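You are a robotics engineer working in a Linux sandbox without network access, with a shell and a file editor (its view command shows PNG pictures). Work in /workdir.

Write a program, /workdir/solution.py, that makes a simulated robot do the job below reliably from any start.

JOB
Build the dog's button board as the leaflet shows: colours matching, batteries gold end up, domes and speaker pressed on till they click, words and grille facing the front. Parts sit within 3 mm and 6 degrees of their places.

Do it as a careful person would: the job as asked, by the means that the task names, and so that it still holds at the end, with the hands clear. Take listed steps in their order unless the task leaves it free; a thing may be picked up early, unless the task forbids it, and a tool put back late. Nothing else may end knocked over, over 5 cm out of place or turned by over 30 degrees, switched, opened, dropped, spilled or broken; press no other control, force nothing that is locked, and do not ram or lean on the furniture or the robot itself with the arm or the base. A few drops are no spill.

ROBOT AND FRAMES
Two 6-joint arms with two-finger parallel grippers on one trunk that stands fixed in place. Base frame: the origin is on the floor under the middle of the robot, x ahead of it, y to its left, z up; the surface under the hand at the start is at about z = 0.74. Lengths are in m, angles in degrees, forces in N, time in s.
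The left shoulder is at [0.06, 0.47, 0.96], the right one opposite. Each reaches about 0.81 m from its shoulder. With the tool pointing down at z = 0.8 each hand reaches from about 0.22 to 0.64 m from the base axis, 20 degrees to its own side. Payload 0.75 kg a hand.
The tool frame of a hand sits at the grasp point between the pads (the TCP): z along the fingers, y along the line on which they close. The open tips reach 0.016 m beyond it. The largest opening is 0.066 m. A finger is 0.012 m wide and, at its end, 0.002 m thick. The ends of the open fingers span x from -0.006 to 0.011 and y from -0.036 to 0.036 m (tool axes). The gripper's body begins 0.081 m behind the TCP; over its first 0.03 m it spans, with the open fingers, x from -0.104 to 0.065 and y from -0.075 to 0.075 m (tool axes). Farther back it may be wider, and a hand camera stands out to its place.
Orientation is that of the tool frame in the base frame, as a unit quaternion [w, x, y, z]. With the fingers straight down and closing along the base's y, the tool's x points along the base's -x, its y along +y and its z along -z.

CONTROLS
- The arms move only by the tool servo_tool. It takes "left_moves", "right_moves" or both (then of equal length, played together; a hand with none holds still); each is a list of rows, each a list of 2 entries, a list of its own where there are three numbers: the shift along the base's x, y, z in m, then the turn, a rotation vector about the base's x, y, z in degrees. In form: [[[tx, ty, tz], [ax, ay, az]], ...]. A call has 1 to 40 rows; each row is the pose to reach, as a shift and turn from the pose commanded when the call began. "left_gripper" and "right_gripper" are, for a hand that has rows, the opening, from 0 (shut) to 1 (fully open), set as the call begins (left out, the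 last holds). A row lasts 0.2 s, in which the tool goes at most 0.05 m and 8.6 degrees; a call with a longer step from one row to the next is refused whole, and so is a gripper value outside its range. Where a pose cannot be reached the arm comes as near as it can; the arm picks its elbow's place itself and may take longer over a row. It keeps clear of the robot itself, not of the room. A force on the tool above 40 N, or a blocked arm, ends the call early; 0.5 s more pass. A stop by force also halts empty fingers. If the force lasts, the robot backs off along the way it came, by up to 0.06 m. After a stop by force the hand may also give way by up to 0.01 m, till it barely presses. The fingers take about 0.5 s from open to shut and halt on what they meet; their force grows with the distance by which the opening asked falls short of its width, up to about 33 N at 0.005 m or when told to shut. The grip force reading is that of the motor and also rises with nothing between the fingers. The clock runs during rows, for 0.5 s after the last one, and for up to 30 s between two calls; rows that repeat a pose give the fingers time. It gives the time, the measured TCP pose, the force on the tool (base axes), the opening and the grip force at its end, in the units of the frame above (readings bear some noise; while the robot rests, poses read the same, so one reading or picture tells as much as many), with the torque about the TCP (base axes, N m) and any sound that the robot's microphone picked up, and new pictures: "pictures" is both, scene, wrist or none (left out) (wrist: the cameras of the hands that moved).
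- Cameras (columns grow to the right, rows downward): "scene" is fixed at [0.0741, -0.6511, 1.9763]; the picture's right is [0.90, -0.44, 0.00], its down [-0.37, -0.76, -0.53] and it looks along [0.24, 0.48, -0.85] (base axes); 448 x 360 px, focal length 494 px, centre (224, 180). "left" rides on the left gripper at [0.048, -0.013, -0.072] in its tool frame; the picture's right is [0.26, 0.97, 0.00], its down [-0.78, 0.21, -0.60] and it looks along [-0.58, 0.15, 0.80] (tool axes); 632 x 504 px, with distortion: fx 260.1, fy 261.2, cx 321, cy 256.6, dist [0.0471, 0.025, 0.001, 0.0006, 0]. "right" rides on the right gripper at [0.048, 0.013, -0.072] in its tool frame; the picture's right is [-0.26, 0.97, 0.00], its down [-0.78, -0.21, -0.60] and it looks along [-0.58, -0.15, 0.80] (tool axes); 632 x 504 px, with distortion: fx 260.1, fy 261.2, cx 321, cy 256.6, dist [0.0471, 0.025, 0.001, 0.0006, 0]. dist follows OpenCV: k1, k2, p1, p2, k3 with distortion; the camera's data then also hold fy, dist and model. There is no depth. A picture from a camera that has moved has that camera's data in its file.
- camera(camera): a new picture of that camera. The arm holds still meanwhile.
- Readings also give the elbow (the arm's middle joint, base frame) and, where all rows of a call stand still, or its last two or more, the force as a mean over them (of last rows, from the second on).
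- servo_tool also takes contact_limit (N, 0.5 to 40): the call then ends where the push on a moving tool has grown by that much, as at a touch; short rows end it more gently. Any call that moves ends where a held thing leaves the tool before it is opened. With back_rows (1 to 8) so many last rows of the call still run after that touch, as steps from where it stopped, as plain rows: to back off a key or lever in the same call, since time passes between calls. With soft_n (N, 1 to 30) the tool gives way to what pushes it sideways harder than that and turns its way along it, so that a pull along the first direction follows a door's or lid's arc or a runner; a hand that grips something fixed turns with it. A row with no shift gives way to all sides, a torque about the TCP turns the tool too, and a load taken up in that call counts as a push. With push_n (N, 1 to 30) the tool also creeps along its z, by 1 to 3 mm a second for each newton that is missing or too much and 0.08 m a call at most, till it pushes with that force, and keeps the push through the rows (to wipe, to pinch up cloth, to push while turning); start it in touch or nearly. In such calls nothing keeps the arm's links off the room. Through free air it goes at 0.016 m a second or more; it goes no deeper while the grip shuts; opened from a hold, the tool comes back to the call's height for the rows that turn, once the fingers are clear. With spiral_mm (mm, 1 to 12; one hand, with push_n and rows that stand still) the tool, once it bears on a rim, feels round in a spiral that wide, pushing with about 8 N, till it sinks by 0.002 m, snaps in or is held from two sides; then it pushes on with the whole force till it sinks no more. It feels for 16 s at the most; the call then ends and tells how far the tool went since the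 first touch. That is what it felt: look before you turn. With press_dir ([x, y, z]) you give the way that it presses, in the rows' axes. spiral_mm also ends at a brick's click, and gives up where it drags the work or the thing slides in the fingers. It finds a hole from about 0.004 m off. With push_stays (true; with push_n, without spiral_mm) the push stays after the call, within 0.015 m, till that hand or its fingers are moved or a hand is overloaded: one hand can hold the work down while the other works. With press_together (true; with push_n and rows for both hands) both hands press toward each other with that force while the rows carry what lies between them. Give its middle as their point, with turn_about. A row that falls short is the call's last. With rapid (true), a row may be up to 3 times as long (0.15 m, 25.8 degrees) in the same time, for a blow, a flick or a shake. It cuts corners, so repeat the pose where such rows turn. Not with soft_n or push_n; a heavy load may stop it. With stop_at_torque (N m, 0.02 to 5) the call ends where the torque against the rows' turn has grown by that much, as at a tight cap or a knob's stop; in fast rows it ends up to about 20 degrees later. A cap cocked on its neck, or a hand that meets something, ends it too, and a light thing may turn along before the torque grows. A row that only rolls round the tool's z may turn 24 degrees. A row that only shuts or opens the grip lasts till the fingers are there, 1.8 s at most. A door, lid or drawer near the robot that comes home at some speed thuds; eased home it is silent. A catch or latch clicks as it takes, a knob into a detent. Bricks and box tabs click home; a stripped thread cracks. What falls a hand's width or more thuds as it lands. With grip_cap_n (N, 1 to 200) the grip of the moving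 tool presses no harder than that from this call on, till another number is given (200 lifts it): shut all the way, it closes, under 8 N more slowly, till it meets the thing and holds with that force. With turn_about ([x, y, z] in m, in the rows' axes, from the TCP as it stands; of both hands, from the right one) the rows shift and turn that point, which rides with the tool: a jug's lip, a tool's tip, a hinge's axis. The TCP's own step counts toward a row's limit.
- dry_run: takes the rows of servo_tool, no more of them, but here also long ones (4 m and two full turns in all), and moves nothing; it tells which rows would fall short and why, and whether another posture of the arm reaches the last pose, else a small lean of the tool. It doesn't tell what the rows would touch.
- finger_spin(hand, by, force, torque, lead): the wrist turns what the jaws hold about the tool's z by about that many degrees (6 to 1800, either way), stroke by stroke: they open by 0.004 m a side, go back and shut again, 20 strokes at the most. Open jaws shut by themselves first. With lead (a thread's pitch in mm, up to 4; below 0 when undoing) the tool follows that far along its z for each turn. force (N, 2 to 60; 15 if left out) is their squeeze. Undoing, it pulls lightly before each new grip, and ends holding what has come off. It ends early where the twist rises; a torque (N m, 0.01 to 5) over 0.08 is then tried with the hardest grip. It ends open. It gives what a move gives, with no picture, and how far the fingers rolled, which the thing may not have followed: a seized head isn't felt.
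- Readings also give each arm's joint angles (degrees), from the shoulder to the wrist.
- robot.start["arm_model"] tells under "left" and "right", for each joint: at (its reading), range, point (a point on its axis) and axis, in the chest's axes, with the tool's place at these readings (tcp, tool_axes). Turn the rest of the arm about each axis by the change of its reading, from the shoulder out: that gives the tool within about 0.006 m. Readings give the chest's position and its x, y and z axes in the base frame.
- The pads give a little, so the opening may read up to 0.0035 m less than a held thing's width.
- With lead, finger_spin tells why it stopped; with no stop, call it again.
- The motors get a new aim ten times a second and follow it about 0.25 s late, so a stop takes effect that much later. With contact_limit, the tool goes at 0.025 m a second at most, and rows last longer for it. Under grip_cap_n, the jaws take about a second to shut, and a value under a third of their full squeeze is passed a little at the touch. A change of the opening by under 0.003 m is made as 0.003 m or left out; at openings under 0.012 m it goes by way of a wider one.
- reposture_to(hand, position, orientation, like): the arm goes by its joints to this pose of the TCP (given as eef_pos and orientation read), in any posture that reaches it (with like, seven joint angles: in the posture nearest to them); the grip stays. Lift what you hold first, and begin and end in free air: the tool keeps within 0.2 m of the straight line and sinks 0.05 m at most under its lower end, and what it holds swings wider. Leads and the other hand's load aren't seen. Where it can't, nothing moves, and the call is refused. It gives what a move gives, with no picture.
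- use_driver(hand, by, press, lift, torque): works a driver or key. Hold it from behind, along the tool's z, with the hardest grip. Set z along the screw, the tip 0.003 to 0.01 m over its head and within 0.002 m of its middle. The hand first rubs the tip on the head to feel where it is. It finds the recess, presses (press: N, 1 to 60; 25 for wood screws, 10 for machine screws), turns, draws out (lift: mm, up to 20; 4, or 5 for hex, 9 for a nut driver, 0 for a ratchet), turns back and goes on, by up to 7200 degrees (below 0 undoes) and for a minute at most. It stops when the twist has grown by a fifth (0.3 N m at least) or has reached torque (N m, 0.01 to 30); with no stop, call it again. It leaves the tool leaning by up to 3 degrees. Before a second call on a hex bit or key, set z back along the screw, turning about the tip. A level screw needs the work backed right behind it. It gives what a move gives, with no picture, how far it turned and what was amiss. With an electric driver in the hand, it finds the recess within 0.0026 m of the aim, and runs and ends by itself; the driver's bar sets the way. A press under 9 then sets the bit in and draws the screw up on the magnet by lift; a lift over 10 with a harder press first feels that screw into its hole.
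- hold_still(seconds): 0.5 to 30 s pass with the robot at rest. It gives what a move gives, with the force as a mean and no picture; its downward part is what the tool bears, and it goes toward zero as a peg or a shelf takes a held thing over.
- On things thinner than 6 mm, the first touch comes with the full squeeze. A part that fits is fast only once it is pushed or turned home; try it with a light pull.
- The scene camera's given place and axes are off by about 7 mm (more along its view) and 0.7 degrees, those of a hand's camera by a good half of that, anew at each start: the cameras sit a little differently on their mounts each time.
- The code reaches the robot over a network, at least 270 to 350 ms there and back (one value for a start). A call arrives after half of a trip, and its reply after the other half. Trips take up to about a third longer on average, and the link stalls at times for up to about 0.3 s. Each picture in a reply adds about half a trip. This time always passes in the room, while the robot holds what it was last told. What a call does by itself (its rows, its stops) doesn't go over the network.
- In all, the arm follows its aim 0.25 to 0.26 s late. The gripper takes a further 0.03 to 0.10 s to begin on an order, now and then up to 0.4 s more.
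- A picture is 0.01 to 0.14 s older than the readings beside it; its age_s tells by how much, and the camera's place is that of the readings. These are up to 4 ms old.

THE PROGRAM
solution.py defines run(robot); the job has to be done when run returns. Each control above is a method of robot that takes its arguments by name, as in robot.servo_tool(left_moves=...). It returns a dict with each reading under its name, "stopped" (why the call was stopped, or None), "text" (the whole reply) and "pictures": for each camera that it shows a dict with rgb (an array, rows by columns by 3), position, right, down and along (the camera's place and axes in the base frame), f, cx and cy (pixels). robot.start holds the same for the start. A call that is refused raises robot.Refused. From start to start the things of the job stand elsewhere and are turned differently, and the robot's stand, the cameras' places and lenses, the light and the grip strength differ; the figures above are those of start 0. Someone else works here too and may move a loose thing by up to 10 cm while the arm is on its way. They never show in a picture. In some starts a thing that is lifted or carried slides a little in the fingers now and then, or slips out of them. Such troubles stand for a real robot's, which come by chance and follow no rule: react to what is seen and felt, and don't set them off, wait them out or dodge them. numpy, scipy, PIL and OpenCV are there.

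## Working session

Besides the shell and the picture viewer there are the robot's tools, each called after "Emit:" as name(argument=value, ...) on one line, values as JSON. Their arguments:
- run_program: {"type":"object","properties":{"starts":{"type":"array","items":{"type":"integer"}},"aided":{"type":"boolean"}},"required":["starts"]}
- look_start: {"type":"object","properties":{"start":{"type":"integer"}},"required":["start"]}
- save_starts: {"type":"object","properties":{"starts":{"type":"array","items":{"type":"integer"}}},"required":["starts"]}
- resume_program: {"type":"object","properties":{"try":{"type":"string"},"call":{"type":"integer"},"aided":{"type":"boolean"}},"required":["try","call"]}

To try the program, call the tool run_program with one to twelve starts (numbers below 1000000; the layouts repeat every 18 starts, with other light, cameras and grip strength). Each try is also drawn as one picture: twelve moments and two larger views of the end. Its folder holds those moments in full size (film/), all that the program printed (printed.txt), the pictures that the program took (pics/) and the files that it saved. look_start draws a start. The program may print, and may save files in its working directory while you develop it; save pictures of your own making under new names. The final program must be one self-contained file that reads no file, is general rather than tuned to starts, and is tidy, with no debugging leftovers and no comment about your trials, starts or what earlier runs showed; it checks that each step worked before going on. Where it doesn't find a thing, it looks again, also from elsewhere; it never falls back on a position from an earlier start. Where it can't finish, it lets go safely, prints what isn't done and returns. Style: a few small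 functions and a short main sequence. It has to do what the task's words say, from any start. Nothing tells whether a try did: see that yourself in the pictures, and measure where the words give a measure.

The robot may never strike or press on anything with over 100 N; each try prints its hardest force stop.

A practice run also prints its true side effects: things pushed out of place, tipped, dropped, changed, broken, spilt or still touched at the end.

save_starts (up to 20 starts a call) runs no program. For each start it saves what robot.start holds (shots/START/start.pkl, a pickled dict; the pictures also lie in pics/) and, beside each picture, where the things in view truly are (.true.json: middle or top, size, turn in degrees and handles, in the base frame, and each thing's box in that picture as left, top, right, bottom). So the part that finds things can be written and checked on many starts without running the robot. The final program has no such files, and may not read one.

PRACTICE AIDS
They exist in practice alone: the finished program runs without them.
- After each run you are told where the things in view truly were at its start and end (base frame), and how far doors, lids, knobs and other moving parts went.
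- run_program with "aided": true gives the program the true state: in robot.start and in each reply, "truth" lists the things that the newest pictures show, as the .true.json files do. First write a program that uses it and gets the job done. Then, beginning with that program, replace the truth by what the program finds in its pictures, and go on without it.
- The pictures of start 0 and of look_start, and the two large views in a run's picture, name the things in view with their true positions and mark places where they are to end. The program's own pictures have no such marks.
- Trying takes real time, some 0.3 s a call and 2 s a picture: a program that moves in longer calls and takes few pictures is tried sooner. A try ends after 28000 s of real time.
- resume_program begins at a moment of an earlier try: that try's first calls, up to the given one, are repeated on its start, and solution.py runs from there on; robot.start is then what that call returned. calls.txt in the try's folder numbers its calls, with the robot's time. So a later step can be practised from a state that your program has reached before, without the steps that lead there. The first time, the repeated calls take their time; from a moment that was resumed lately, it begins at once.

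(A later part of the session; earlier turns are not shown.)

```bash
cd /workdir && cat src/e_things.py src/c_vision.py
```

```text
# ---------------------------------------------------------------- the parts

# Each part has its origin in the middle of its foot, z up its axis and x towards its back.
SOLIDS = {"base": rings((27, 0), (27, 16), (22.3, 21)),
          "battery": rings((7.75, 0), (7.75, 27)),
          "dome": rings((27, 0), (27, 18), (23, 22)),
          "speaker": block((-14, 14), (-45, 45), (0, 46), 14)}
BASE_BODY, COLLAR = rings((26.85, 0.5), (26.85, 15.5)), rings((22.3, 16), (22.3, 20.5))
GOLD_CAP, NUB = rings((7.6, 18), (7.6, 26)), rings((3.0, 27))
TIP_FACE = np.array([[8, 0, 16], [-1.6, 0, 16], [-4.2, 0, 0], [13, 0, 0]])      # a finger's end, from inside
RADIUS = {"base": 25, "battery": 8, "dome": 25, "speaker": 17}
UPRIGHT, LYING, ON_END = np.eye(4), turn(Y, -90), turn(X, 90)
SPEAKER_TOPS = [(UPRIGHT, 46, (28, 90)), (LYING, 28, (46, 90)), (ON_END, 90, (28, 46))]
WORDS = dict(zip(COLOURS, ("WALK", "TREAT", "PLAY", "YARD", "WATER", "BED")))


@dataclass(eq=False)
class Thing:
    kind: str
    colour: str
    pose: np.ndarray
    known: bool = False         # its word or grille has been seen
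    fitted: bool = False        # it is home in its place on the board

    def __str__(self):
        return f"{self.colour} {self.kind}"

    @property
    def solid(self):
        return apply(self.pose, SOLIDS[self.kind])

    @property
    def middle(self):
        return apply(self.pose, SOLIDS[self.kind][:, 2].max() * np.array([0, 0, 0.5]))[0]

    @property
    def upright(self):
        return self.pose[2, 2] > 0.9

    @property
    def perched(self):
        return self.solid[:, 2].min() > SOCKET_FLOOR - 2

    @property
    def freedom(self):
        """How far a guess at its pose may be off; a battery may stand on the tray."""
        standing = self.kind != "speaker" and self.upright
        height, lean = (5, 6) if self.perched else (3 * (standing and self.kind == "battery"), 0)
        return np.array([6, 6, height, lean, lean, 10 * (not standing)])

    def overlaps(self, other):
        near = norm((self.middle - other.middle)[:2]) < sum(RADIUS[t.kind] for t in (self, other)) - 1
        return near and (self.kind == other.kind or not (self.perched and other.fitted))

    def traces(self, shot, pose):
        """The edges that it should show at a pose: points, normals, and the colour that ends there."""
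        eye = apply(inv(pose), shot.pose[:3, 3])[0]
        if self.kind == "dome":
            points, normals = shot.outline(apply(pose, SOLIDS["dome"]))
            own = apply(inv(pose), points)[:, 2] > (2 if self.fitted else -1)
            yield points[own], normals[own], self.colour
        elif self.kind == "base":
            body = np.maximum(BASE_BODY, [-99, -99, BOARD_TOP - SOCKET_FLOOR]) if self.fitted else BASE_BODY
            (outer, out), (inner, into) = shot.outline(apply(pose, body)), shot.outline(apply(pose, COLLAR))
            between = shot.project(outer)[:, None] - shot.project(inner)
            beyond, within = (between * into).sum(2).max(1) > 2.5, (between * out[:, None]).sum(2).min(0) > 2.5
            yield outer[beyond], out[beyond], self.colour
            yield inner[within], -into[within], self.colour
        elif self.kind == "battery":
            points, normals = shot.outline(apply(pose, GOLD_CAP))
            own = apply(inv(pose), points)
            shown = (own[:, 2] > 19) | (own[:, :2] @ eye[:2] > -norm(eye))
            yield points[shown], normals[shown], "gold"
            from_above = eye[2] > 0.5 * norm(eye)
            if from_above:
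                points, normals = shot.outline(apply(pose, NUB))
                yield points[::2], -normals[::2], "gold"
            if not self.fitted and (self.perched or not from_above):
                points, normals = shot.outline(apply(pose, SOLIDS["battery"]))
                bare = apply(inv(pose), points)[:, 2] < 16
                yield points[bare], normals[bare], "white"
        else:
            box = SOLIDS["speaker"]
            sides = np.clip(eye, box.min(0), box.max(0))
            faces = [box[box[:, axis] == sides[axis]] for axis in np.flatnonzero(abs(eye - sides) > 0.2 * norm(eye))]
            for body in [box] if self.fitted else faces:
                points, normals = shot.outline(apply(pose, body))
                high = points[:, 2] > BOARD_TOP + 3
                yield points[high], normals[high], "white"


def fit(thing, shots, spread, reach=6):
    """Move a thing's pose onto the edges in the pictures. Returns the share of them met in each."""
    start, shares = thing.pose, []
    for reach in (reach, 3, 2):
        seen, pose = [], thing.pose
        for shot in shots:
            parts = [shot.edges(*trace, reach) for trace in thing.traces(shot, pose) if len(trace[0])]
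            if not parts:
                continue
            points, normals, pixels, found = map(np.concatenate, zip(*parts))
            visible = shot.sees(points)
            if visible.sum() > min(len(points) / 2, 40):
                keep = found & visible
                seen.append((shot, apply(inv(pose), points[keep]), normals[keep], pixels[keep], visible.sum()))
        if sum(len(entry[1]) for entry in seen) < max(12, 0.3 * sum(entry[-1] for entry in seen)):
            return np.zeros(len(seen))

        def misses(pose):
            return [((shot.project(apply(pose, points)) - pixels) * normals).sum(1)
                    for shot, points, normals, pixels, _ in seen]

        thing.pose = moved(start, solve(lambda v: np.concatenate(misses(moved(start, v))) / (reach / 3), spread))
        shares = [(abs(miss) < 1.2).sum() / entry[-1] for miss, entry in zip(misses(thing.pose), seen)]
    return np.array(shares)


def nearest(shots, thing):
    """The closest pictures that have a thing's place in view."""
    showing = [shot for shot in shots if shot.sees(thing.middle[None])[0]]
    return sorted(showing, key=lambda shot: norm(shot.pose[:3, 3] - thing.middle))[:9]


def colours_at(shots, points):
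    """The colours of a set of points in each picture that shows most of them."""
    views = [(shot, points[shot.sees(points)]) for shot in shots]
    return [shot.sample(shot.project(seen)[None])[0] for shot, seen in views if 2 * len(seen) > len(points)]


def lying_battery(shots, cap):
    """Guesses at a battery that lies with its gold end here, the brightest body first."""
    guesses = [shift(*cap) @ turn(Z, yaw) @ LYING @ shift(z=-22) for yaw in range(0, 360, 20)]
    body = block((7, 7), (-3, 3), (3, 15), 3)
    whiteness = [np.sum([np.percentile(seen.min(1), 20) for seen in colours_at(shots, apply(pose, body))])
                 for pose in guesses]
    return [Thing("battery", "gold", guesses[k]) for k in np.argsort(whiteness)[:-4:-1]]


def resting(kind, way, x, y, yaw=0.0):
    """The pose of a part that rests on the table in this way, with its middle over x, y."""
    points = apply(way, SOLIDS[kind])
    return shift(x, y, TABLE) @ turn(Z, yaw) @ shift(*-points[:, :2].mean(0), -points[:, 2].min()) @ way


def speaker_guesses(shots, floor):
    """Speakers that have their top where most of the pictures show a white patch of that size."""
    lights = [np.clip((tint(shot.rgb, "white") - WHITE) / 0.4 + 0.3, 0, 1) for shot in shots]
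    for way, height, size in SPEAKER_TOPS:
        white = average(shots, lights, level_cells(floor + height))
        for share in (0.9, 0.7, 0.45):
            for contour in cv2.findContours(np.uint8(white > share), cv2.RETR_LIST, cv2.CHAIN_APPROX_SIMPLE)[0]:
                middle, (a, b), angle = cv2.minAreaRect(np.float32(GRID[contour[:, 0, 1], contour[:, 0, 0]]))
                if abs(np.sort([a, b]) - size - 2).max() < 8:
                    pose = resting("speaker", way, *middle, angle + 90 * (a > b))
                    yield Thing("speaker", "white", shift(z=floor - TABLE) @ pose)


def guesses(shots, floor):
    """Parts resting at the level of floor that the patches of colour in the pictures might be."""
    yield from speaker_guesses(shots, floor)
    for strength, shot, colour in product((VIVID, PALE), shots, COLOURS):
        for middle, narrow, wide in shot.blobs(colour, floor + 11, strength):
            if 36 < narrow < 66 and 46 < wide < 85:
                yield from (Thing(kind, colour, shift(*middle[:2], floor)) for kind in ("dome", "base"))
    for shot in shots:
        for middle, narrow, wide in shot.blobs("gold", floor + 25):
            if 5 < narrow < 20 and wide < 26:
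                yield Thing("battery", "gold", shift(*middle[:2], floor))
    for shot in shots:
        for middle, narrow, wide in shot.blobs("gold", floor + 9):
            if 5 < narrow < 18 and 11 < wide < 24:
                yield from lying_battery(shots, middle - [0, 0, 1.3])


def top_matches(thing, shots):
    """Whether the top is as it should be: a dome's has its colour, a base's has not."""
    tops = colours_at(shots, apply(thing.pose, rings((17, 21))))
    coloured = [np.mean(tint(top[None], thing.colour) > PALE * top.max(1) + 0.03) > 0.6 for top in tops]
    return thing.kind not in ("base", "dome") or (4 * sum(coloured) > len(tops)) == (thing.kind == "dome")


def wanted(thing, things):
    """Whether a thing could be one of the kit's parts that are not yet among the things."""
    alike = sum(str(other) == str(thing) for other in things)
    return alike < (6 if thing.kind == "battery" else 1) and not any(map(thing.overlaps, things))


def detect(shots, candidates, known):
    """The known things, and those of the candidates that at least two pictures agree on."""
    found, sure = [], list(known)
    for thing in candidates:
        if wanted(thing, known) and not any(map(thing.overlaps, sure)):
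            near = nearest(shots, thing)
            shares = fit(thing, near, thing.freedom)
            good = shares > 0.55
            if good.sum() >= 2 and max(good.mean(), shares.mean()) >= 0.5 and top_matches(thing, near):
                found.append((shares.sum() / (len(shares) + 1), thing))
                sure += [thing] * bool(found[-1][0] > 0.62)
    things = list(known)
    for _, thing in sorted(found, key=lambda entry: -entry[0]):
        things += [thing] * wanted(thing, things)
    return things


def lettering(word):
    """A rough picture of a word, cut to its letters."""
    ink = cv2.putText(np.zeros((100, 400), np.uint8), word, (20, 75), cv2.FONT_HERSHEY_SIMPLEX, 2, 255, 9)
    x, y, width, height = cv2.boundingRect(ink)
    return ink[y:y + height, x:x + width].astype(np.float32)


def read_word(dome, shots):
    """Turn a dome's pose to suit the word on its top. Returns whether that could be read."""
    face = block((22, -22), (22, -22), (22, 22), 0.4)
    inside, inks = norm(face[:, :2], axis=1) < 21.5, []
    for shot in shots:
        eye = apply(inv(dome.pose), shot.pose[:3, 3])[0] - [0, 0, 22]
        if eye[2] > 0.35 * norm(eye) and shot.sees(apply(dome.pose, rings((19, 22)))).all():
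            rgb = shot.sample(shot.project(apply(dome.pose, face))[None])[0]
            inks.append(norm(rgb - np.median(rgb[inside], axis=0), axis=1) * inside * eye[2] / (eye @ eye))
    if not inks:
        return False
    ink = np.sum(inks, axis=0).reshape(111, 111).astype(np.float32)
    ink = np.clip(3 * ink / max(np.percentile(ink, 97), 1e-6) - 1, 0, 1)

    def turned(angle):
        return cv2.warpAffine(ink, cv2.getRotationMatrix2D((55, 55), -float(angle), 1), ink.shape)

    angle = max(np.arange(-90, 90, 0.5), key=lambda a: (np.diff(turned(a).sum(1)) ** 2).sum())
    level = turned(angle)
    rows = level.sum(1) > 0.25 * level.sum(1).max()
    columns = np.flatnonzero(level[rows].sum(0) > 2)
    if len(columns) < 20:
        return False
    word = level[rows, columns[0]:columns[-1]]
    pattern = cv2.resize(lettering(WORDS[dome.colour]), word.shape[::-1], interpolation=cv2.INTER_AREA)
    ahead, reverse = (np.corrcoef(cv2.GaussianBlur(w, (0, 0), 1.5).ravel(), pattern.ravel())[0, 1]
                      for w in (word, word[::-1, ::-1].copy()))
    if max(ahead, reverse) < 0.3:
        return False
    dome.pose = dome.pose @ turn(Z, angle + 180 * (reverse > ahead))
    return True


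def read_grille(speaker, shots):
    """Turn the speaker's pose to suit the grille, high on its front. Returns whether that was seen."""
    flips = shift(z=23) @ np.array([UPRIGHT, turn(X, 180), turn(Y, 180), turn(Z, 180)]) @ shift(z=-23)
    face = block((-14, -14), (-32, 32), (6, 40), 0.5)
    for shot, pose in product(shots, speaker.pose @ flips):
        eye = apply(inv(pose), shot.pose[:3, 3])[0] - [-14, 0, 23]
        if -eye[0] > 0.3 * norm(eye) and shot.sees(apply(pose, face)).mean() > 0.9:
            light = shot.sample(shot.project(apply(pose, face))[None])[0].mean(1).reshape(129, 69)
            ripple = abs(light / cv2.blur(light, (1, 19)) - 1)
            low, middle, high = (np.median(ripple[:, k:k + 14].mean(1)) for k in (0, 27, 54))
            if min(middle, high) > max(0.03, 2 * low):
                speaker.pose = pose
                return True
    return False


def landmarks(shot, board, things, window):
    """Numbers and pixels of the sockets' discs, then of the things, that a picture shows well."""
    for colour, middle in discs(shot):
        if norm(middle - apply(board.pose, board.sockets[colour])[0]) < window:
            pixel = disc_pixel(shot, colour, middle)
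            if pixel is not None:
                yield list(board.sockets).index(colour), pixel
    for number, thing in enumerate(things, len(SOCKETS)):
        thing = replace(thing)
        if shot.sees(thing.solid).all() and fit(thing, [shot], (6, 6, 0, 0, 0, 0)).sum() > 0.85:
            yield number, shot.project(thing.middle)


@dataclass
class Fingertips:
    pose: np.ndarray

    def traces(self, shot, pose):
        for side in (-1, 1):
            points, normals = shot.outline(apply(pose, TIP_FACE + [0, side * shot.opening / 2, 0]))
            own = apply(inv(pose), points)
            end = (own[:, Z] > 3) & (own[:, X] < 6) & (norm((own - TIP_FACE[1])[:, [X, Z]], axis=1) > 2)
            yield points[end], normals[end], "white"


def lens_shift(arm, shots):
    """How far a hand's camera sits from its given place, by the fingertips in the mean of its pictures."""
    shots = [shot for shot in shots if shot.arm is arm]
    mean = copy(shots[-1])
    mean.rgb = sum(np.minimum(shot.rgb.max(-1), 1.3) for shot in shots)[..., None].repeat(3, -1) / len(shots)
    mean.clear, tool = np.ones_like(mean.clear), arm.tool(mean.q)
    tips = Fingertips(tool)
    found = fit(tips, [mean], (4, 4, 4, 0, 0, 0), 12).sum() > 0.7
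    return arm.errors[6:9] - found * (inv(tool) @ tips.pose)[:3, 3]


def calibrate(arms, shots, board, things, window, by_fingers=False):
    """Find the arms' errors and the board's pose that make all the pictures agree."""
    seen = [(shot, list(landmarks(shot, board, things, window))) for shot in shots]
    seen = [(shot, *map(np.array, zip(*marks))) for shot, marks in seen if marks]
    middles = np.reshape([thing.middle for thing in things], (-1, 3))

    expected = np.zeros((2, 18))
    if by_fingers:
        expected[:, 6:9] = [lens_shift(arm, shots) for arm in arms]

    def misses(v):
        errors = dict(zip(arms, expected + v[6:42].reshape(2, 18)))
        points = np.vstack([apply(moved(board.pose, v[:6]), SOCKETS), middles + v[42:].reshape(-1, 3)])
        return np.concatenate([shot.project(points[numbers], shot.placed(errors[shot.arm])) - pixels
                               for shot, numbers, pixels in seen]).ravel() * 12 / window

    joints, stand = [0.7, 0.5, 0.4, 2.5, 2, 3], [2, 2, 2, 0.3, 0.3, 0]
    mount = 3 * [0.25 if by_fingers else 4] + 3 * [0.3]
    v = solve(misses, [20, 20, 0.3, 0, 0, 5] + 2 * (joints + mount + stand) + len(things) * [10, 10, 0])
    board.pose = moved(board.pose, v[:6])
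    arms[0].errors, arms[1].errors = expected + v[6:42].reshape(2, 18)
    for shot in shots:
        shot.locate()


# ---------------------------------------------------------------- pictures

HUES = {"red": (357, 13), "orange": (23, 12), "yellow": (59, 21), "green": (135, 35),
        "blue": (214, 19), "purple": (269, 30), "gold": (37, 14)}       # middle, half width
COLOURS = list(HUES)[:6]
VIVID, PALE = 0.3, 0.12     # the least saturation of a colour, and of one that glare washes out
WHITE = 1.35        # lighter than the table
NEAR = 110.0        # closer than this, a part's rounded edges are wider than a pixel
CELL = 2.0
GRID = np.stack(np.meshgrid(np.arange(100, 940, CELL), np.arange(-660, 760, CELL), indexing="ij"), -1)


def fingers(opening):
    """Points of the two fingers in the tool frame."""
    sections = [(16, -3, 8, 3), (8, -6, 11, 5), (0, -9, 13, 8), (-10, -13, 16, 13),
                (-20, -18, 19, 18), (-32, -24, 22, 24), (-45, -30, 25, 28), (-60, -30, 25, 42)]
    finger = np.vstack([block((back, front), (opening / 2, opening / 2 + thick), (z, z), 14)
                        for z, back, front, thick in sections])
    return finger, finger * [1, -1, 1]


def tint(rgb, colour):
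    """How strongly pixels show a colour."""
    if colour == "white":
        return rgb.min(-1)
    hue, saturation, value = np.moveaxis(cv2.cvtColor(rgb, cv2.COLOR_RGB2HSV), -1, 0)
    middle, width = HUES[colour]
    return saturation * value * np.clip((width + 2 - abs(wrap(hue - middle))) / 4, 0, 1)


class Shot:
    """A picture from a hand camera, scaled so that the grey of the room reads 1."""

    def __init__(self, arm):
        if stopped := arm.rest(4, pictures="wrist"):
            raise Trouble(stopped)
        picture = arm.reply["pictures"][arm.side]
        read = shift(*1000 * np.array(picture["position"]))
        read[:3, :3] = np.array([picture["right"], picture["down"], picture["along"]]).T
        self.arm, self.q, self.mount = arm, arm.q, inv(arm.forward(arm.q)) @ read
        self.focal = np.array([picture["f"], picture["fy"]])
        self.centre = np.array([picture["cx"], picture["cy"]])
        self.distortion = np.array(picture["dist"], float)
        self.rgb = picture["rgb"].astype(np.float32)
        self.opening = arm.opening
        self.locate()
        pixels = self.rgb[::3, ::3] + 1
        self.rgb /= np.median(pixels / pixels[..., 1:2], axis=(0, 1))      # the colour cast, roughly
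        pixels = self.rgb[self.clear > 0][::7]
        self.rgb /= np.median(pixels[np.ptp(pixels, axis=1) < 0.2 * pixels.max(1)], axis=0)

    def locate(self):
        """Set the camera's pose, and mark the pixels that are clear of the fingers."""
        self.pose, self.patches = self.placed(self.arm.errors), {}
        self.clear = np.zeros(self.rgb.shape[:2], np.uint8)
        self.clear[4:-4, 4:-4] = 1
        for finger in fingers(self.opening + 2):
            self.blank(self.clear, apply(self.arm.tool(self.q), finger))

    def placed(self, errors):
        """The camera's true pose, given the arm's errors."""
        return self.arm.tool(self.q, errors) @ moved(self.mount, errors[6:12])

    def project(self, points, pose=None):
        pose = self.pose if pose is None else pose
        local = (points - pose[:3, 3]) @ pose[:3, :3]
        xy = local[..., :2] / np.maximum(local[..., 2:], 1.0)
        k1, k2, p1, p2, _ = self.distortion
        r2 = np.minimum((xy ** 2).sum(-1, keepdims=True), 4.0)
        near = np.clip(xy, -2, 2)
        return self.centre + self.focal * (
            xy * (1 + k1 * r2 + k2 * r2 ** 2) + 2 * near * (near @ [[p2], [p1]]) + r2 * [p2, p1])

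    def rays(self, pixels):
        matrix = np.diag([*self.focal, 1.0])
        matrix[:2, 2] = self.centre
        xy = cv2.undistortPoints(np.reshape(pixels, (-1, 1, 2)).astype(float), matrix, self.distortion)
        return np.c_[xy[:, 0], np.ones(len(xy))] @ self.pose[:3, :3].T

    def ground(self, pixels, z):
        """Where the pixels' rays meet the level z."""
        rays, eye = self.rays(pixels), self.pose[:3, 3]
        return eye + rays * (z - eye[2]) / np.minimum(rays[:, 2:], -1e-3)

    def sample(self, pixels, image=None):
        pixels = pixels.astype(np.float32)
        return cv2.remap(self.rgb if image is None else image, pixels[..., 0], pixels[..., 1],
                         cv2.INTER_LINEAR)

    def blank(self, mask, points):
        """Clear the silhouette of a convex body in a mask."""
        ahead = points[(points - self.pose[:3, 3]) @ self.pose[:3, 2] > 5]
        if len(ahead):
            cv2.fillConvexPoly(mask, cv2.convexHull(self.project(ahead).astype(np.int32)), 0)

    def without(self, points):
        """The same picture with a convex body left out."""
        shot = copy(self)
        shot.clear = self.clear.copy()
        self.blank(shot.clear, points)
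        return shot

    def sees(self, points):
        return self.sample(self.project(points)[None], self.clear)[0] > 0

    def blobs(self, colour, z, strength=VIVID):
        """Middle, width and length, on the level z, of each patch of a colour or hole in it."""
        if (colour, strength) not in self.patches:
            mask = self.clear * (tint(self.rgb, colour) > strength * self.rgb.max(-1) + 0.06)
            self.patches[colour, strength] = cv2.findContours(mask, cv2.RETR_LIST, cv2.CHAIN_APPROX_SIMPLE)[0]
        for contour in self.patches[colour, strength]:
            if cv2.contourArea(contour) > 20:
                middle, size, _ = cv2.minAreaRect(self.ground(contour, z)[:, :2].astype(np.float32))
                yield np.array([*middle, z]), min(size), max(size)

    def outline(self, points):
        """Points spaced round the silhouette of a convex body, and their outward normals."""
        pixels = self.project(points)
        hull = cv2.convexHull(pixels.astype(np.float32), returnPoints=False)[:, 0]
        hull = np.r_[hull, hull[0]]
        length = np.r_[0, np.cumsum(norm(np.diff(pixels[hull], axis=0), axis=1))]
        along = np.linspace(0, length[-1], 56, endpoint=False)
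        here, ahead = (np.column_stack([np.interp(along + d, length, c) for c in points[hull].T])
                       for d in (0.1, 0.6))
        tangents = self.project(ahead) - self.project(here)
        return here, tangents[:, ::-1] * [1, -1] / (norm(tangents, axis=1, keepdims=True) + 1e-9)

    def edges(self, points, normals, colour, reach):
        """Look along the normals for where a colour ends, in longer steps at points close by.

        Returns the points, their normals in steps per pixel, the edges' pixels, and which were found.
        """
        steps = np.arange(-reach - 2, reach + 2.1, 0.5)
        zoom = np.maximum(NEAR / norm(points - self.pose[:3, 3], axis=1, keepdims=True), 1)
        pixels, normals = self.project(points), normals * zoom
        lines = pixels[:, None] + steps[:, None] * normals[:, None]
        sideways = normals[:, None, ::-1] * [1, -1]

        def strip(middle):
            return tint(sum(self.sample(lines + (middle + k) * sideways) for k in (-1, 0, 1)) / 3, colour)

        level = np.max([strip(k) for k in (-4, -2, 0, 2, 4)], 0) if colour == "white" else strip(0)
        drop = level[:, 2:-6] - level[:, 6:-2]
        ends = level[:, 8:] < 0.5 * level[:, :-8]
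        if colour == "white":       # its faces may be lighter or darker than what is next to them
            drop, ends = abs(drop), np.maximum(level[:, 8:], level[:, :-8]) > 0.7
        best = np.clip((drop * ends).argmax(1), 1, drop.shape[1] - 2)
        before, peak, after = (drop[np.arange(len(best)), best + k] for k in (-1, 0, 1))
        offset = steps[4 + best] + 0.25 * (after - before) / np.maximum(2 * peak - before - after, 1e-6)
        found = (peak > 0.05) & (peak >= before) & (peak >= after) & ends[np.arange(len(best)), best]
        return points, normals / zoom ** 2, pixels + offset[:, None] * normals, found


def level_cells(z):
    return np.dstack([GRID, np.full(GRID.shape[:2], z)])


def average(shots, images, points):
    """For each point, the mean of the images at its pixels; NaN where no picture shows it."""
    count = points.size // 3
    rows, total = np.resize(points, (count // 1000 + 1, 1000, 3)), np.zeros((count, 2))
    for shot, image in zip(shots, images):
        image = np.dstack([image * shot.clear, shot.clear]).astype(np.float32)
        total += shot.sample(shot.project(rows), image).reshape(-1, 2)[:count]
    return (total[:, 0] / np.where(total[:, 1] > 0.5, total[:, 1], np.nan)).reshape(points.shape[:-1])
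```

```bash
cd /workdir && python3 - <<'E'
from PIL import Image, ImageDraw
import numpy as np
n=[ '927_right','930_left','943_left','945_left','964_left','966_left','968_left','970_left','972_left','974_left','979_left','981_left']
W=Image.new('RGB',(4*474,3*378))
for k,f in enumerate(n):
    im=Image.open(f'runs/042_start130/pics/{f}.png').convert('RGB').resize((474,378),Image.LANCZOS)
    ImageDraw.Draw(im).text((3,3),f,fill='magenta')
    W.paste(im,(474*(k%4),378*(k//4)))
W.save('tmp/a.png')
n=[ '983_left','985_left','988_left','990_left','999_left','1001_left','1003_left','1005_left','1007_left','1009_left','1216_left','1218_left']
W=Image.new('RGB',(4*474,3*378))
for k,f in enumerate(n):
    im=Image.open(f'runs/042_start130/pics/{f}.png').convert('RGB').resize((474,378),Image.LANCZOS)
    ImageDraw.Draw(im).text((3,3),f,fill='magenta')
    W.paste(im,(474*(k%4),378*(k//4)))
W.save('tmp/b.png')
E
```

```text
(no output)
```

View /workdir/tmp/a.png

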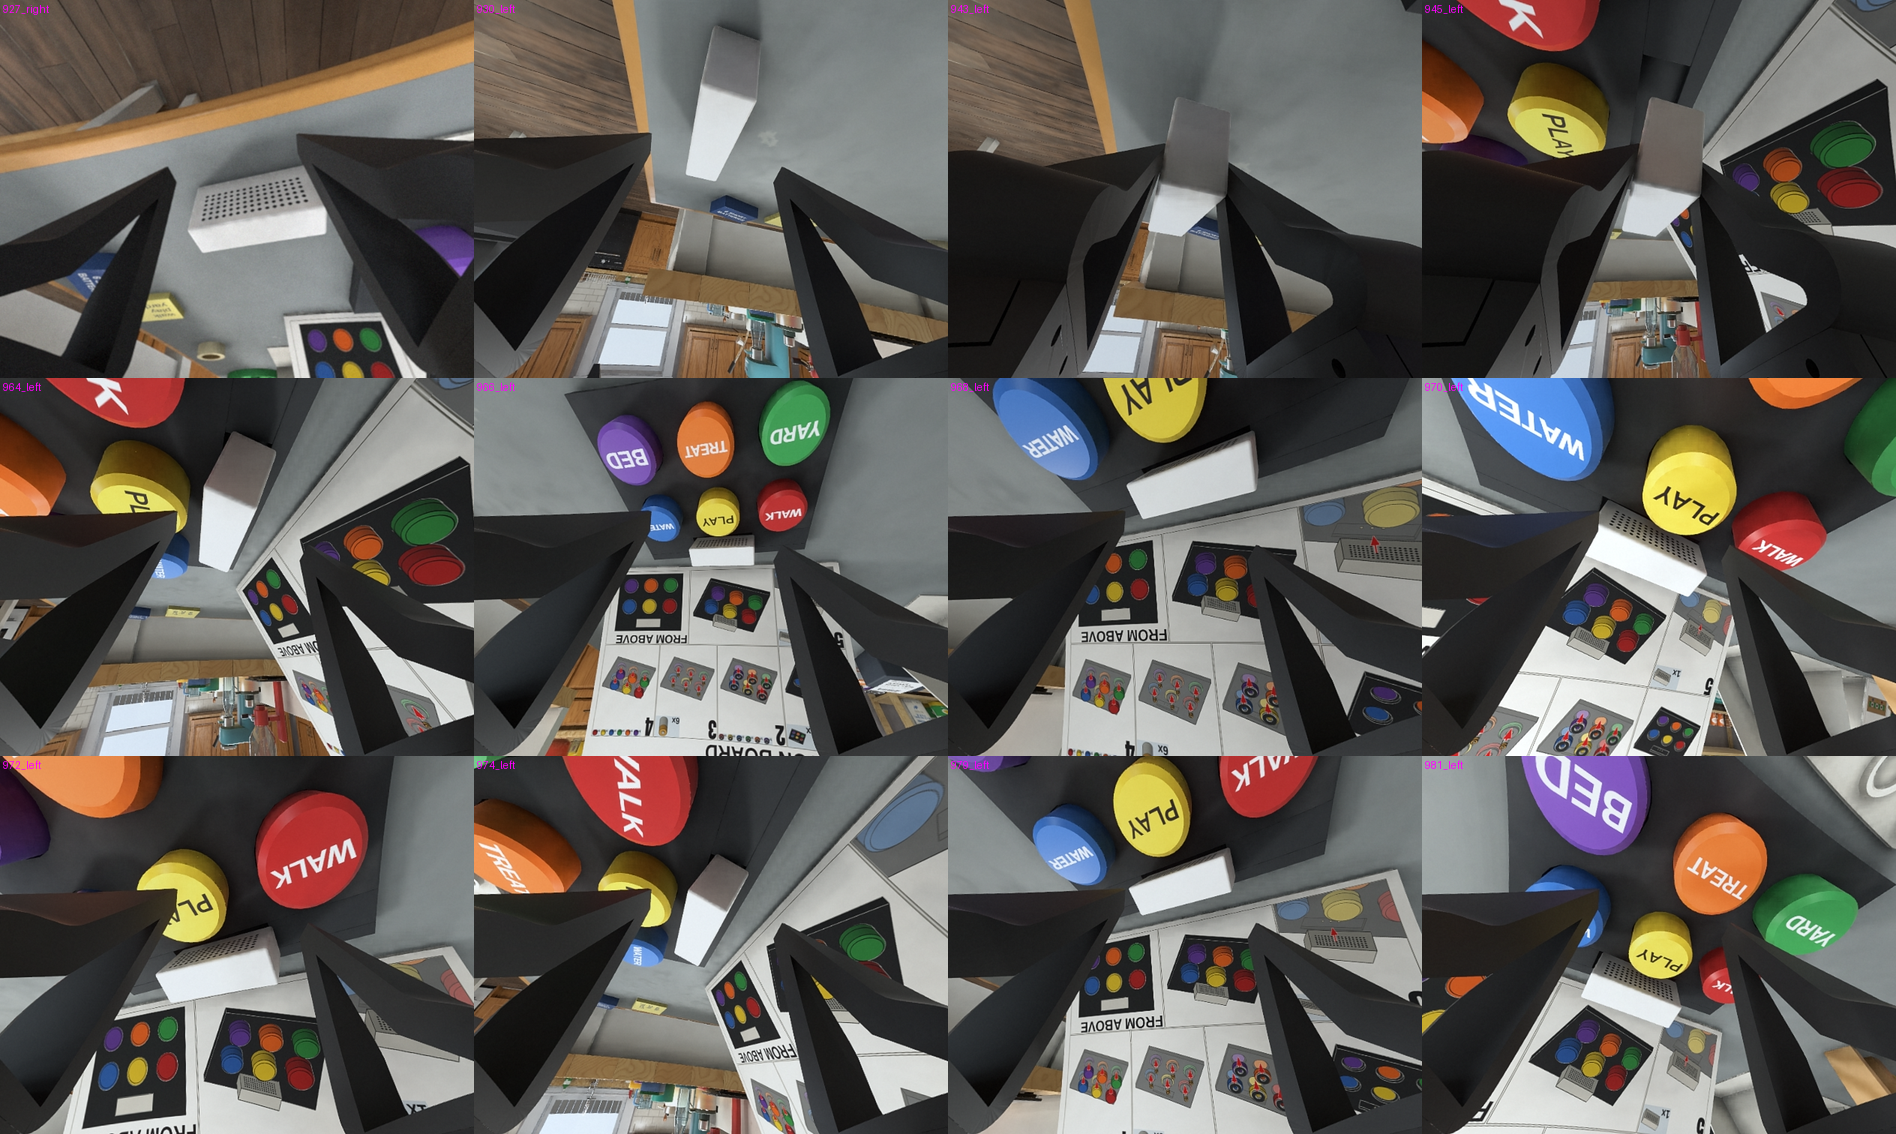

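View /workdir/tmp/b.png

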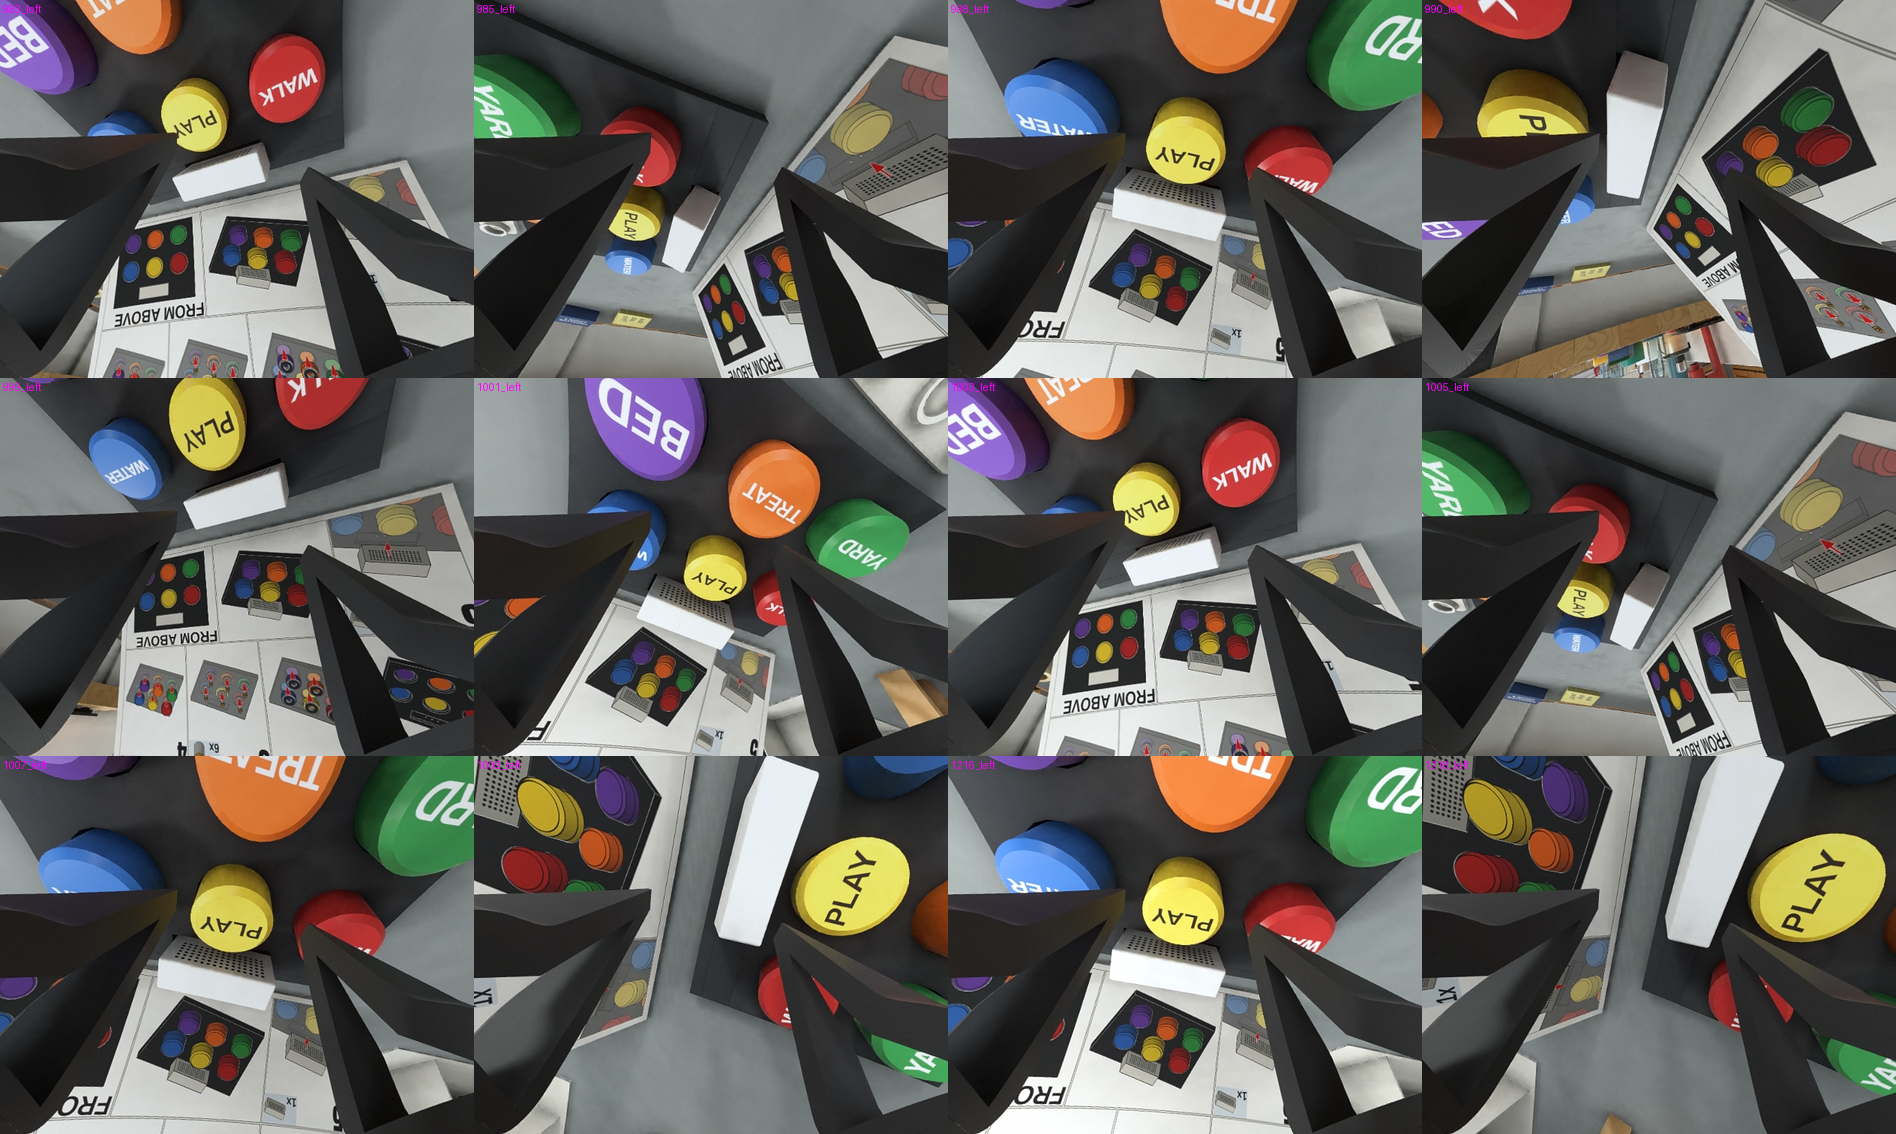

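```bash
cd /workdir && ls runs/042_start130/pics | grep png | sort -n | head -60 | tr '\n' ' '; echo; for f in x4 x5 x7 x9 x10; do echo "== $f"; cat src/$f.py; done; cat tmp/d.sh; ls shots | head -30; cat src/a_geom.py src/d_board.py
```

```text
000_left.png 000_right.png 000_scene.png 006_left.png 009_left.png 011_left.png 014_left.png 016_left.png 019_left.png 022_left.png 024_left.png 027_left.png 031_left.png 033_left.png 036_left.png 039_left.png 041_left.png 044_left.png 047_left.png 049_left.png 052_left.png 056_right.png 059_right.png 062_right.png 064_right.png 067_right.png 070_right.png 072_right.png 075_right.png 078_right.png 080_right.png 083_right.png 085_right.png 088_right.png 090_right.png 093_right.png 095_right.png 097_right.png 102_left.png 114_left.png 117_left.png 135_left.png 138_left.png 140_left.png 152_left.png 154_left.png 173_left.png 175_left.png 177_left.png 189_left.png 191_left.png 210_left.png 212_left.png 214_left.png 226_left.png 228_left.png 245_left.png 247_left.png 250_left.png 259_left.png 
== x4
def _rep(a,q):
    pose=a.forward(q);quaternion = np.roll(Rotation.from_matrix(pose[:3, :3]).as_quat(), 1)
    a.read(a.robot.reposture_to(hand=a.side, position=list(pose[:3, 3] / 1000), orientation=list(quaternion),like=list(a.reply[a.side + "_joint angles"])));a.command=pose
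def _run(robot):
    b=Bench(robot);a=b.arms[0];b.board=Board(np.eye(4),{});rng=np.random.default_rng(0);R={}
    cases=[(440,210,-33,0),(440,55,-47,0),(520,210,-30,0),(520,60,-40,15),(520,60,-40,10),(440,130,0,30),(470,150,-30,-10),(460,100,-60,25),(530,130,-35,0),(500,210,20,20)]
    f=lambda v:' '.join(f'{x:5.2f}' for x in v)
    for name in 'FG':
        for x,y,az,tilt in cases:
            P=shift(x+rng.normal()*4,y+rng.normal()*4,795)@downward(az,tilt)
            if not a.joints(shift(z=26)@P)[2]>33: continue
            a.trim=np.zeros(6);a.move(shift(420+rng.normal()*40,250+rng.normal()*60,900)@downward(-30,0),shift(z=45)@raised(a,P,0),raised(a,P,32),step=40);a.rest()
            dbg(name,a.joints(P),'per step',f(a.joints(shift(z=-6)@P)-a.joints(P)))
            for i,h in enumerate((22,16,10,4,-2)):
                G=shift(z=h)@P;q=a.joints(G)+[0,-0.15,0,0,0,0];t0=a.reply['clock']
                if name=='F': _rep(a,q)
                else:
                    C=a.forward(q);a.send([moved(a.command,gap(a.command,C)/2)@turn(Z,1.5),C@turn(Z,-1.5),C,C])
                g=gap(G,a.tool());g[:3]=turn(Z,-a.q[0])[:3,:3]@g[:3];dbg('  ',f(q-a.q),'|',f(g[:3]),'|',round(a.reply['clock']-t0,1))
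    b.things=[]
== x5
def _run(robot):
    b=Bench(robot);b.board=Board(np.eye(4),{});rng=np.random.default_rng(0);R={};b.things=[];a=b.arms[0]
    cases=[(440,210,-33,0),(445,55,-47,0),(520,210,-30,0),(520,60,-40,15),(520,130,-40,0),(440,130,0,30),(470,150,-30,-10),(460,100,-60,25),(455,0,-50,12),(520,140,70,-30),(530,80,-100,40),(590,165,-90,20)]
    V={'B':((30,24,18,12,7,3,0),4,6,.6,2,4),'C':((32,27,22,17,12,7,2,-3),5,8,.6,2,0),'D':((32,27,22,17,12,7,2,-3),1e9,8,.6,2,0),'E':((26,22,18,14,10,6,2,-2),3,6,.5,2,0),'F':((32,27,22,17,12,7,2,-3),5,8,.35,1,0)}
    for name,(H,sr,st,g,skip,land) in V.items():
        M=[]
        for x,y,az,tilt in cases:
            P=shift(x+rng.normal()*3,y+rng.normal()*3,800)@downward(az,tilt)
            if not a.joints(P)[2]>38: continue
            Rz=turn(Z,a.heading(P[:3,3]))[:3,:3]
            line=lambda h:a.raised(shift(*Rz[:,1]*h/st)@P,h,-h/sr)
            a.move(shift(420+rng.normal()*40,250+rng.normal()*60,900)@downward(-30,0),a.raised(line(H[0]+8),15),line(H[0]+8),step=40);a.rest()
            trim=np.zeros(3);m=[]
            for i,G in enumerate([line(h) for h in H]+[shift(z=-land)@P]*(land>0)):
                a.settle(a.joints(a.raised(shift(*trim)@G,0)));e=(G-a.tool())[:3,3];m.append(-Rz.T@e)
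                if i>=skip: trim+=(g if i>skip else .9)*e
            dbg(name,a.q[2].round(),*m);M.append(m)
        M=np.array(M);_print(name,len(M),'mean',M[:,-1].mean(0).round(2).tolist(),'rms',*[np.sqrt((M[:,k]**2).mean(0)).round(2).tolist() for k in(-3,-2,-1)])
== x7
def _run(robot):
    b=Bench(robot);b.survey();board=b.board
    sh=min((a.shoulder for a in b.arms),key=lambda p:norm(p-board.slot[:3,3]))
    col=min(board.sockets,key=lambda c:norm(apply(board.pose,board.sockets[c])[0]-sh))
    keep=[t for t in b.loose('base') if t.colour!=col]
    old=Bench.loose;Bench.loose=lambda s,k:[t for t in old(s,k) if t not in keep]
    complete(b,'base');draw_near(b)
    errs=[(0,0),(1.5,1.5),(-1.5,-1.5),(1.5,-1.5),(-1.5,1.5),(0,2.2),(0,-2.2),(2.2,0),(-2.2,0),(0,0)]
    cf=corner_first;fault=Board.fault;n=[0]
    def f(s,t):
        r=fault(s,t)
        return 'out' if t.kind=='speaker' and r=='high' and n[0]<len(errs) else r
    tr=transfer
    def t2(b,t,m):
        if m.final: m.target=shift(*errs[min(n[0],9)])@m.target;dbg('ERR',errs[min(n[0],9)]);n[0]+=1
        tr(b,t,m);_print(errs[min(n[0],10)-1],m.final,fault(board,t),gap(board.slot,t.pose))
    globals()['transfer']=t2;Board.fault=f
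    for _ in range(2):
        with suppress(Trouble): fit_all(b,'speaker')
== x9
def _run(robot):
    b = Bench(robot); info = []
    _wrap(_G, 'fit', lambda s, r, t, *a: isinstance(t, Fingertips) and info.append(f'{r.sum():.2f}'))
    try: b.survey()
    except Trouble as e: _print('TROUBLE', e); return
    STATES.append(_state(b))
    T = {}
    for n, kw, o in LOG:
        for t in o.get('truth') or []: T[t['name'], tuple(np.round(t['centre'], 2))] = np.array(t['centre']) * 1000
    E = np.array([min((t.middle - c for n, c in T.items() if t.kind in n[0] and (t.kind in ('battery', 'speaker') or t.colour in n[0])), key=norm, default=np.full(3, 999)) for t in b.things])
    E = E[norm(E, axis=1) < 900]; bad = norm(E - np.median(E, 0), axis=1) > 8
    inf = [str(t) for t in b.things if t.kind != 'speaker' and plan(b, t).cost == np.inf]
    _print(*info, 'miss', [b.missing(k) for k in COUNTS], 'bad', bad.sum(), len(E), 'leaf', gap(b.board.pose, b.leaflet)[[0, 1, 5]], 'z', np.array([a.errors[14] for a in b.arms]), 'unread', sum(t.kind == 'dome' and not t.known for t in b.things), inf)
== x10
import random as _r
_carry, _N = carry, Counter()
_WHEN = {k: set(_r.sample(range(7), 2)) for k in COUNTS}; _WHEN['speaker'] = {0}
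def carry(bench, thing, move):
    n = _N[thing.kind]; _N[thing.kind] += 1
    if n in _WHEN[thing.kind] and LOG[0][2].get('truth'):
        arm = move.arm
        load = np.vstack([hand(move.width), apply(inv(move.grip), SOLIDS[thing.kind][::3])])
        stops = route(arm, bench.terrain(thing), arm.over(rim(thing, move), 34), load)
        path = np.concatenate([arm.path(a, b, 30) for a, b in zip([arm.tool()] + stops, stops)])
        k = _r.randrange(len(path))
        arm.move(*path[:k + 1], step=40)
        p = (arm.tool() @ inv(move.grip))[:3, 3]
        arm.rest(3, opening=min(move.width + 12, 66)); arm.rest(3, opening=0)
        dbg('!! DROP', len(LOG) - 1, thing, p, 'on board', apply(inv(bench.board.pose), p[None])[0])
        raise Trouble('injected')
    return _carry(bench, thing, move)
def print(*a): dbg('!!', len(LOG) - 1, *a, [f'{f.name}:{f.lineno}' for x in a if isinstance(x, Exception) for f in _tb.extract_tb(x.__traceback__) if f.name != 'new'])
#!/bin/bash
# d.sh run from to : the debug lines between two calls
awk -v a=$2 -v b=$3 '{for(i=1;i<=3;i++) if($i ~ /^[0-9]+$/){k=$i;break}} k>=a && k<=b' runs/$1/dbg.txt | sed 's/descend \([0-9]*\) \(\w*\) J3 \([0-9.]*\).*\(\[[^]]*\]\) rot/descend \1 \2 J3 \3 \4 rot/; s/np.float64//g; s/array//g; s/  */ /g' | cut -c1-${W:-170}
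0
1
10
11
12
13
14
15
16
17
2
3
4
5
6
7
8
9
"""Build the dog's button board: six bases, six batteries, six domes, then the speaker.

Lengths are in mm, angles in degrees, and poses are 4x4 matrices in the robot's base frame.
"""
from collections import Counter
from contextlib import suppress
from copy import copy
from dataclasses import dataclass, replace
from itertools import chain, combinations, product, repeat

import cv2
import numpy as np
from numpy.linalg import inv, norm
from scipy.optimize import least_squares
from scipy.spatial.transform import Rotation


class Trouble(Exception):
    """A step could not be done."""


class Lost(Trouble):
    """A part is not where it should be."""


class Blocked(Trouble):
    """An arm was stopped on its way."""


# ---------------------------------------------------------------- geometry

X, Y, Z = range(3)


def shift(x=0.0, y=0.0, z=0.0):
    offset = np.stack(np.broadcast_arrays(x, y, z), -1)
    pose = np.tile(np.eye(4), offset.shape[:-1] + (1, 1))
    pose[..., :3, 3] = offset
    return pose


def turn(axis, degrees):
    angle = np.radians(degrees)
    i, j = (axis + 1) % 3, (axis + 2) % 3
    pose = np.tile(np.eye(4), np.shape(angle) + (1, 1))
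    pose[..., i, i] = pose[..., j, j] = np.cos(angle)
    pose[..., j, i], pose[..., i, j] = np.sin(angle), -np.sin(angle)
    return pose


def nudge(v):
    """The pose made of a shift v[:3] and a rotation vector v[3:]."""
    pose = np.eye(4)
    pose[:3, :3], pose[:3, 3] = cv2.Rodrigues(np.radians(v[3:]))[0], v[:3]
    return pose


def gap(start, end):
    """Shift and rotation vector, in base axes, that take one pose to another."""
    rotation = Rotation.from_matrix(end[:3, :3] @ start[:3, :3].T)
    return np.r_[end[:3, 3] - start[:3, 3], rotation.as_rotvec(degrees=True)]


def moved(pose, v):
    """The pose shifted by v[:3] and turned about its own origin by v[3:], in base axes."""
    return shift(*pose[:3, 3]) @ nudge(v) @ shift(*-pose[:3, 3]) @ pose


def apply(pose, points):
    return points @ np.swapaxes(pose[..., :3, :3], -1, -2) + pose[..., None, :3, 3]


def bearing(v):
    return np.degrees(np.arctan2(v[..., 1], v[..., 0]))


def wrap(degrees):
    return (degrees + 180) % 360 - 180


def downward(azimuth, tilt, roll=0.0):
    """Fingers down, their tips leaning by tilt towards the azimuth."""
    return turn(Z, azimuth) @ turn(Y, -tilt) @ turn(X, roll) @ turn(Y, 180)


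def rings(*radius_height):
    a = np.linspace(0, 2 * np.pi, 48, endpoint=False)
    return np.vstack([np.c_[r * np.cos(a), r * np.sin(a), np.full(48, z)] for r, z in radius_height])


def block(xs, ys, zs, step):
    axes = [np.linspace(a, b, 1 + int(np.ceil(abs(b - a) / step))) for a, b in (xs, ys, zs)]
    return np.array(list(product(*axes)))


def solve(misses, spread):
    """The correction, expected within spread, that best explains misses of about 1 and outliers."""
    spread = np.asarray(spread, float)
    free = np.diag(spread)[:, spread > 0]

    def cost(u):
        miss = misses(free @ u)
        return np.r_[np.sign(miss) * np.sqrt(np.log1p(miss ** 2)), u]

    return free @ least_squares(cost, np.zeros(free.shape[1]), method="lm", ftol=1e-4).x


# ---------------------------------------------------------------- the board

TABLE, BOARD_TOP, SOCKET_FLOOR = 740.0, 758.0, 751.0
SOCKETS = np.array([[x, y, SOCKET_FLOOR - TABLE] for x in (18.0, -60.0) for y in (78.0, 0.0, -78.0)])
DISC = rings((22.1, 0))
BOARD = block((-105, 105), (-125, 125), (0, BOARD_TOP - TABLE), 125)
LEAFLET = apply(turn(Y, 32), block((0, 0), (-200, 200), (0, 290), 20))


def discs(shot):
    """Colour and middle of each patch that is sized like a socket's disc and has a dark rim."""
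    found = []
    for colour in COLOURS:
        for middle, narrow, wide in shot.blobs(colour, SOCKET_FLOOR):
            rim = shot.sample(shot.project(middle + rings((33, 7)))[None])[0]
            if 32 < narrow and wide < 54 and np.mean(rim.max(1) < 0.75) > 0.8:
                found.append((colour, middle))
    return found


def spot_board(shot):
    """The board's pose and its sockets' colours, if the picture shows all six."""
    found = discs(shot)
    middles = np.array([middle for _, middle in found])
    for right, left in product(middles, repeat=2):
        yaw = wrap(bearing(left - right) - 90)
        if abs(norm(left - right) - 156) > 20 or abs(yaw) > 45:
            continue
        board = shift(*(left + right) / 2) @ turn(Z, yaw) @ shift(*-SOCKETS[1])
        distance = norm(apply(board, SOCKETS)[:, None] - middles, axis=2)
        colours = [found[k][0] for k in distance.argmin(1)]
        if distance.min(1).max() < 16 and len(set(colours)) == 6:
            return board, dict(zip(colours, SOCKETS))
    return None


def disc_pixel(shot, colour, middle):
    """The exact pixel of a disc's middle, or None if too little of its edge shows."""
    for reach in (5, 2):
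        points, normals, pixels, found = shot.edges(*shot.outline(middle + DISC), colour, reach)
        sight = shot.pose[:3, 3] - points
        at_rim = points + sight * (BOARD_TOP - SOCKET_FLOOR) / sight[:, 2:] - middle
        found &= (norm(at_rim[:, :2], axis=1) < 26.5) & shot.sees(points)
        if found.sum() < 34:
            return None
        middle = middle + solve(
            lambda v: ((shot.project(points + v) - pixels) * normals).sum(1)[found] / 0.4, [8, 8, 8])
    return shot.project(middle)
```

Emit:
save_starts(starts=[130])

```text
shots/130: start.pkl, pics/000_scene.true.json, pics/000_right.true.json, pics/000_left.true.json
```

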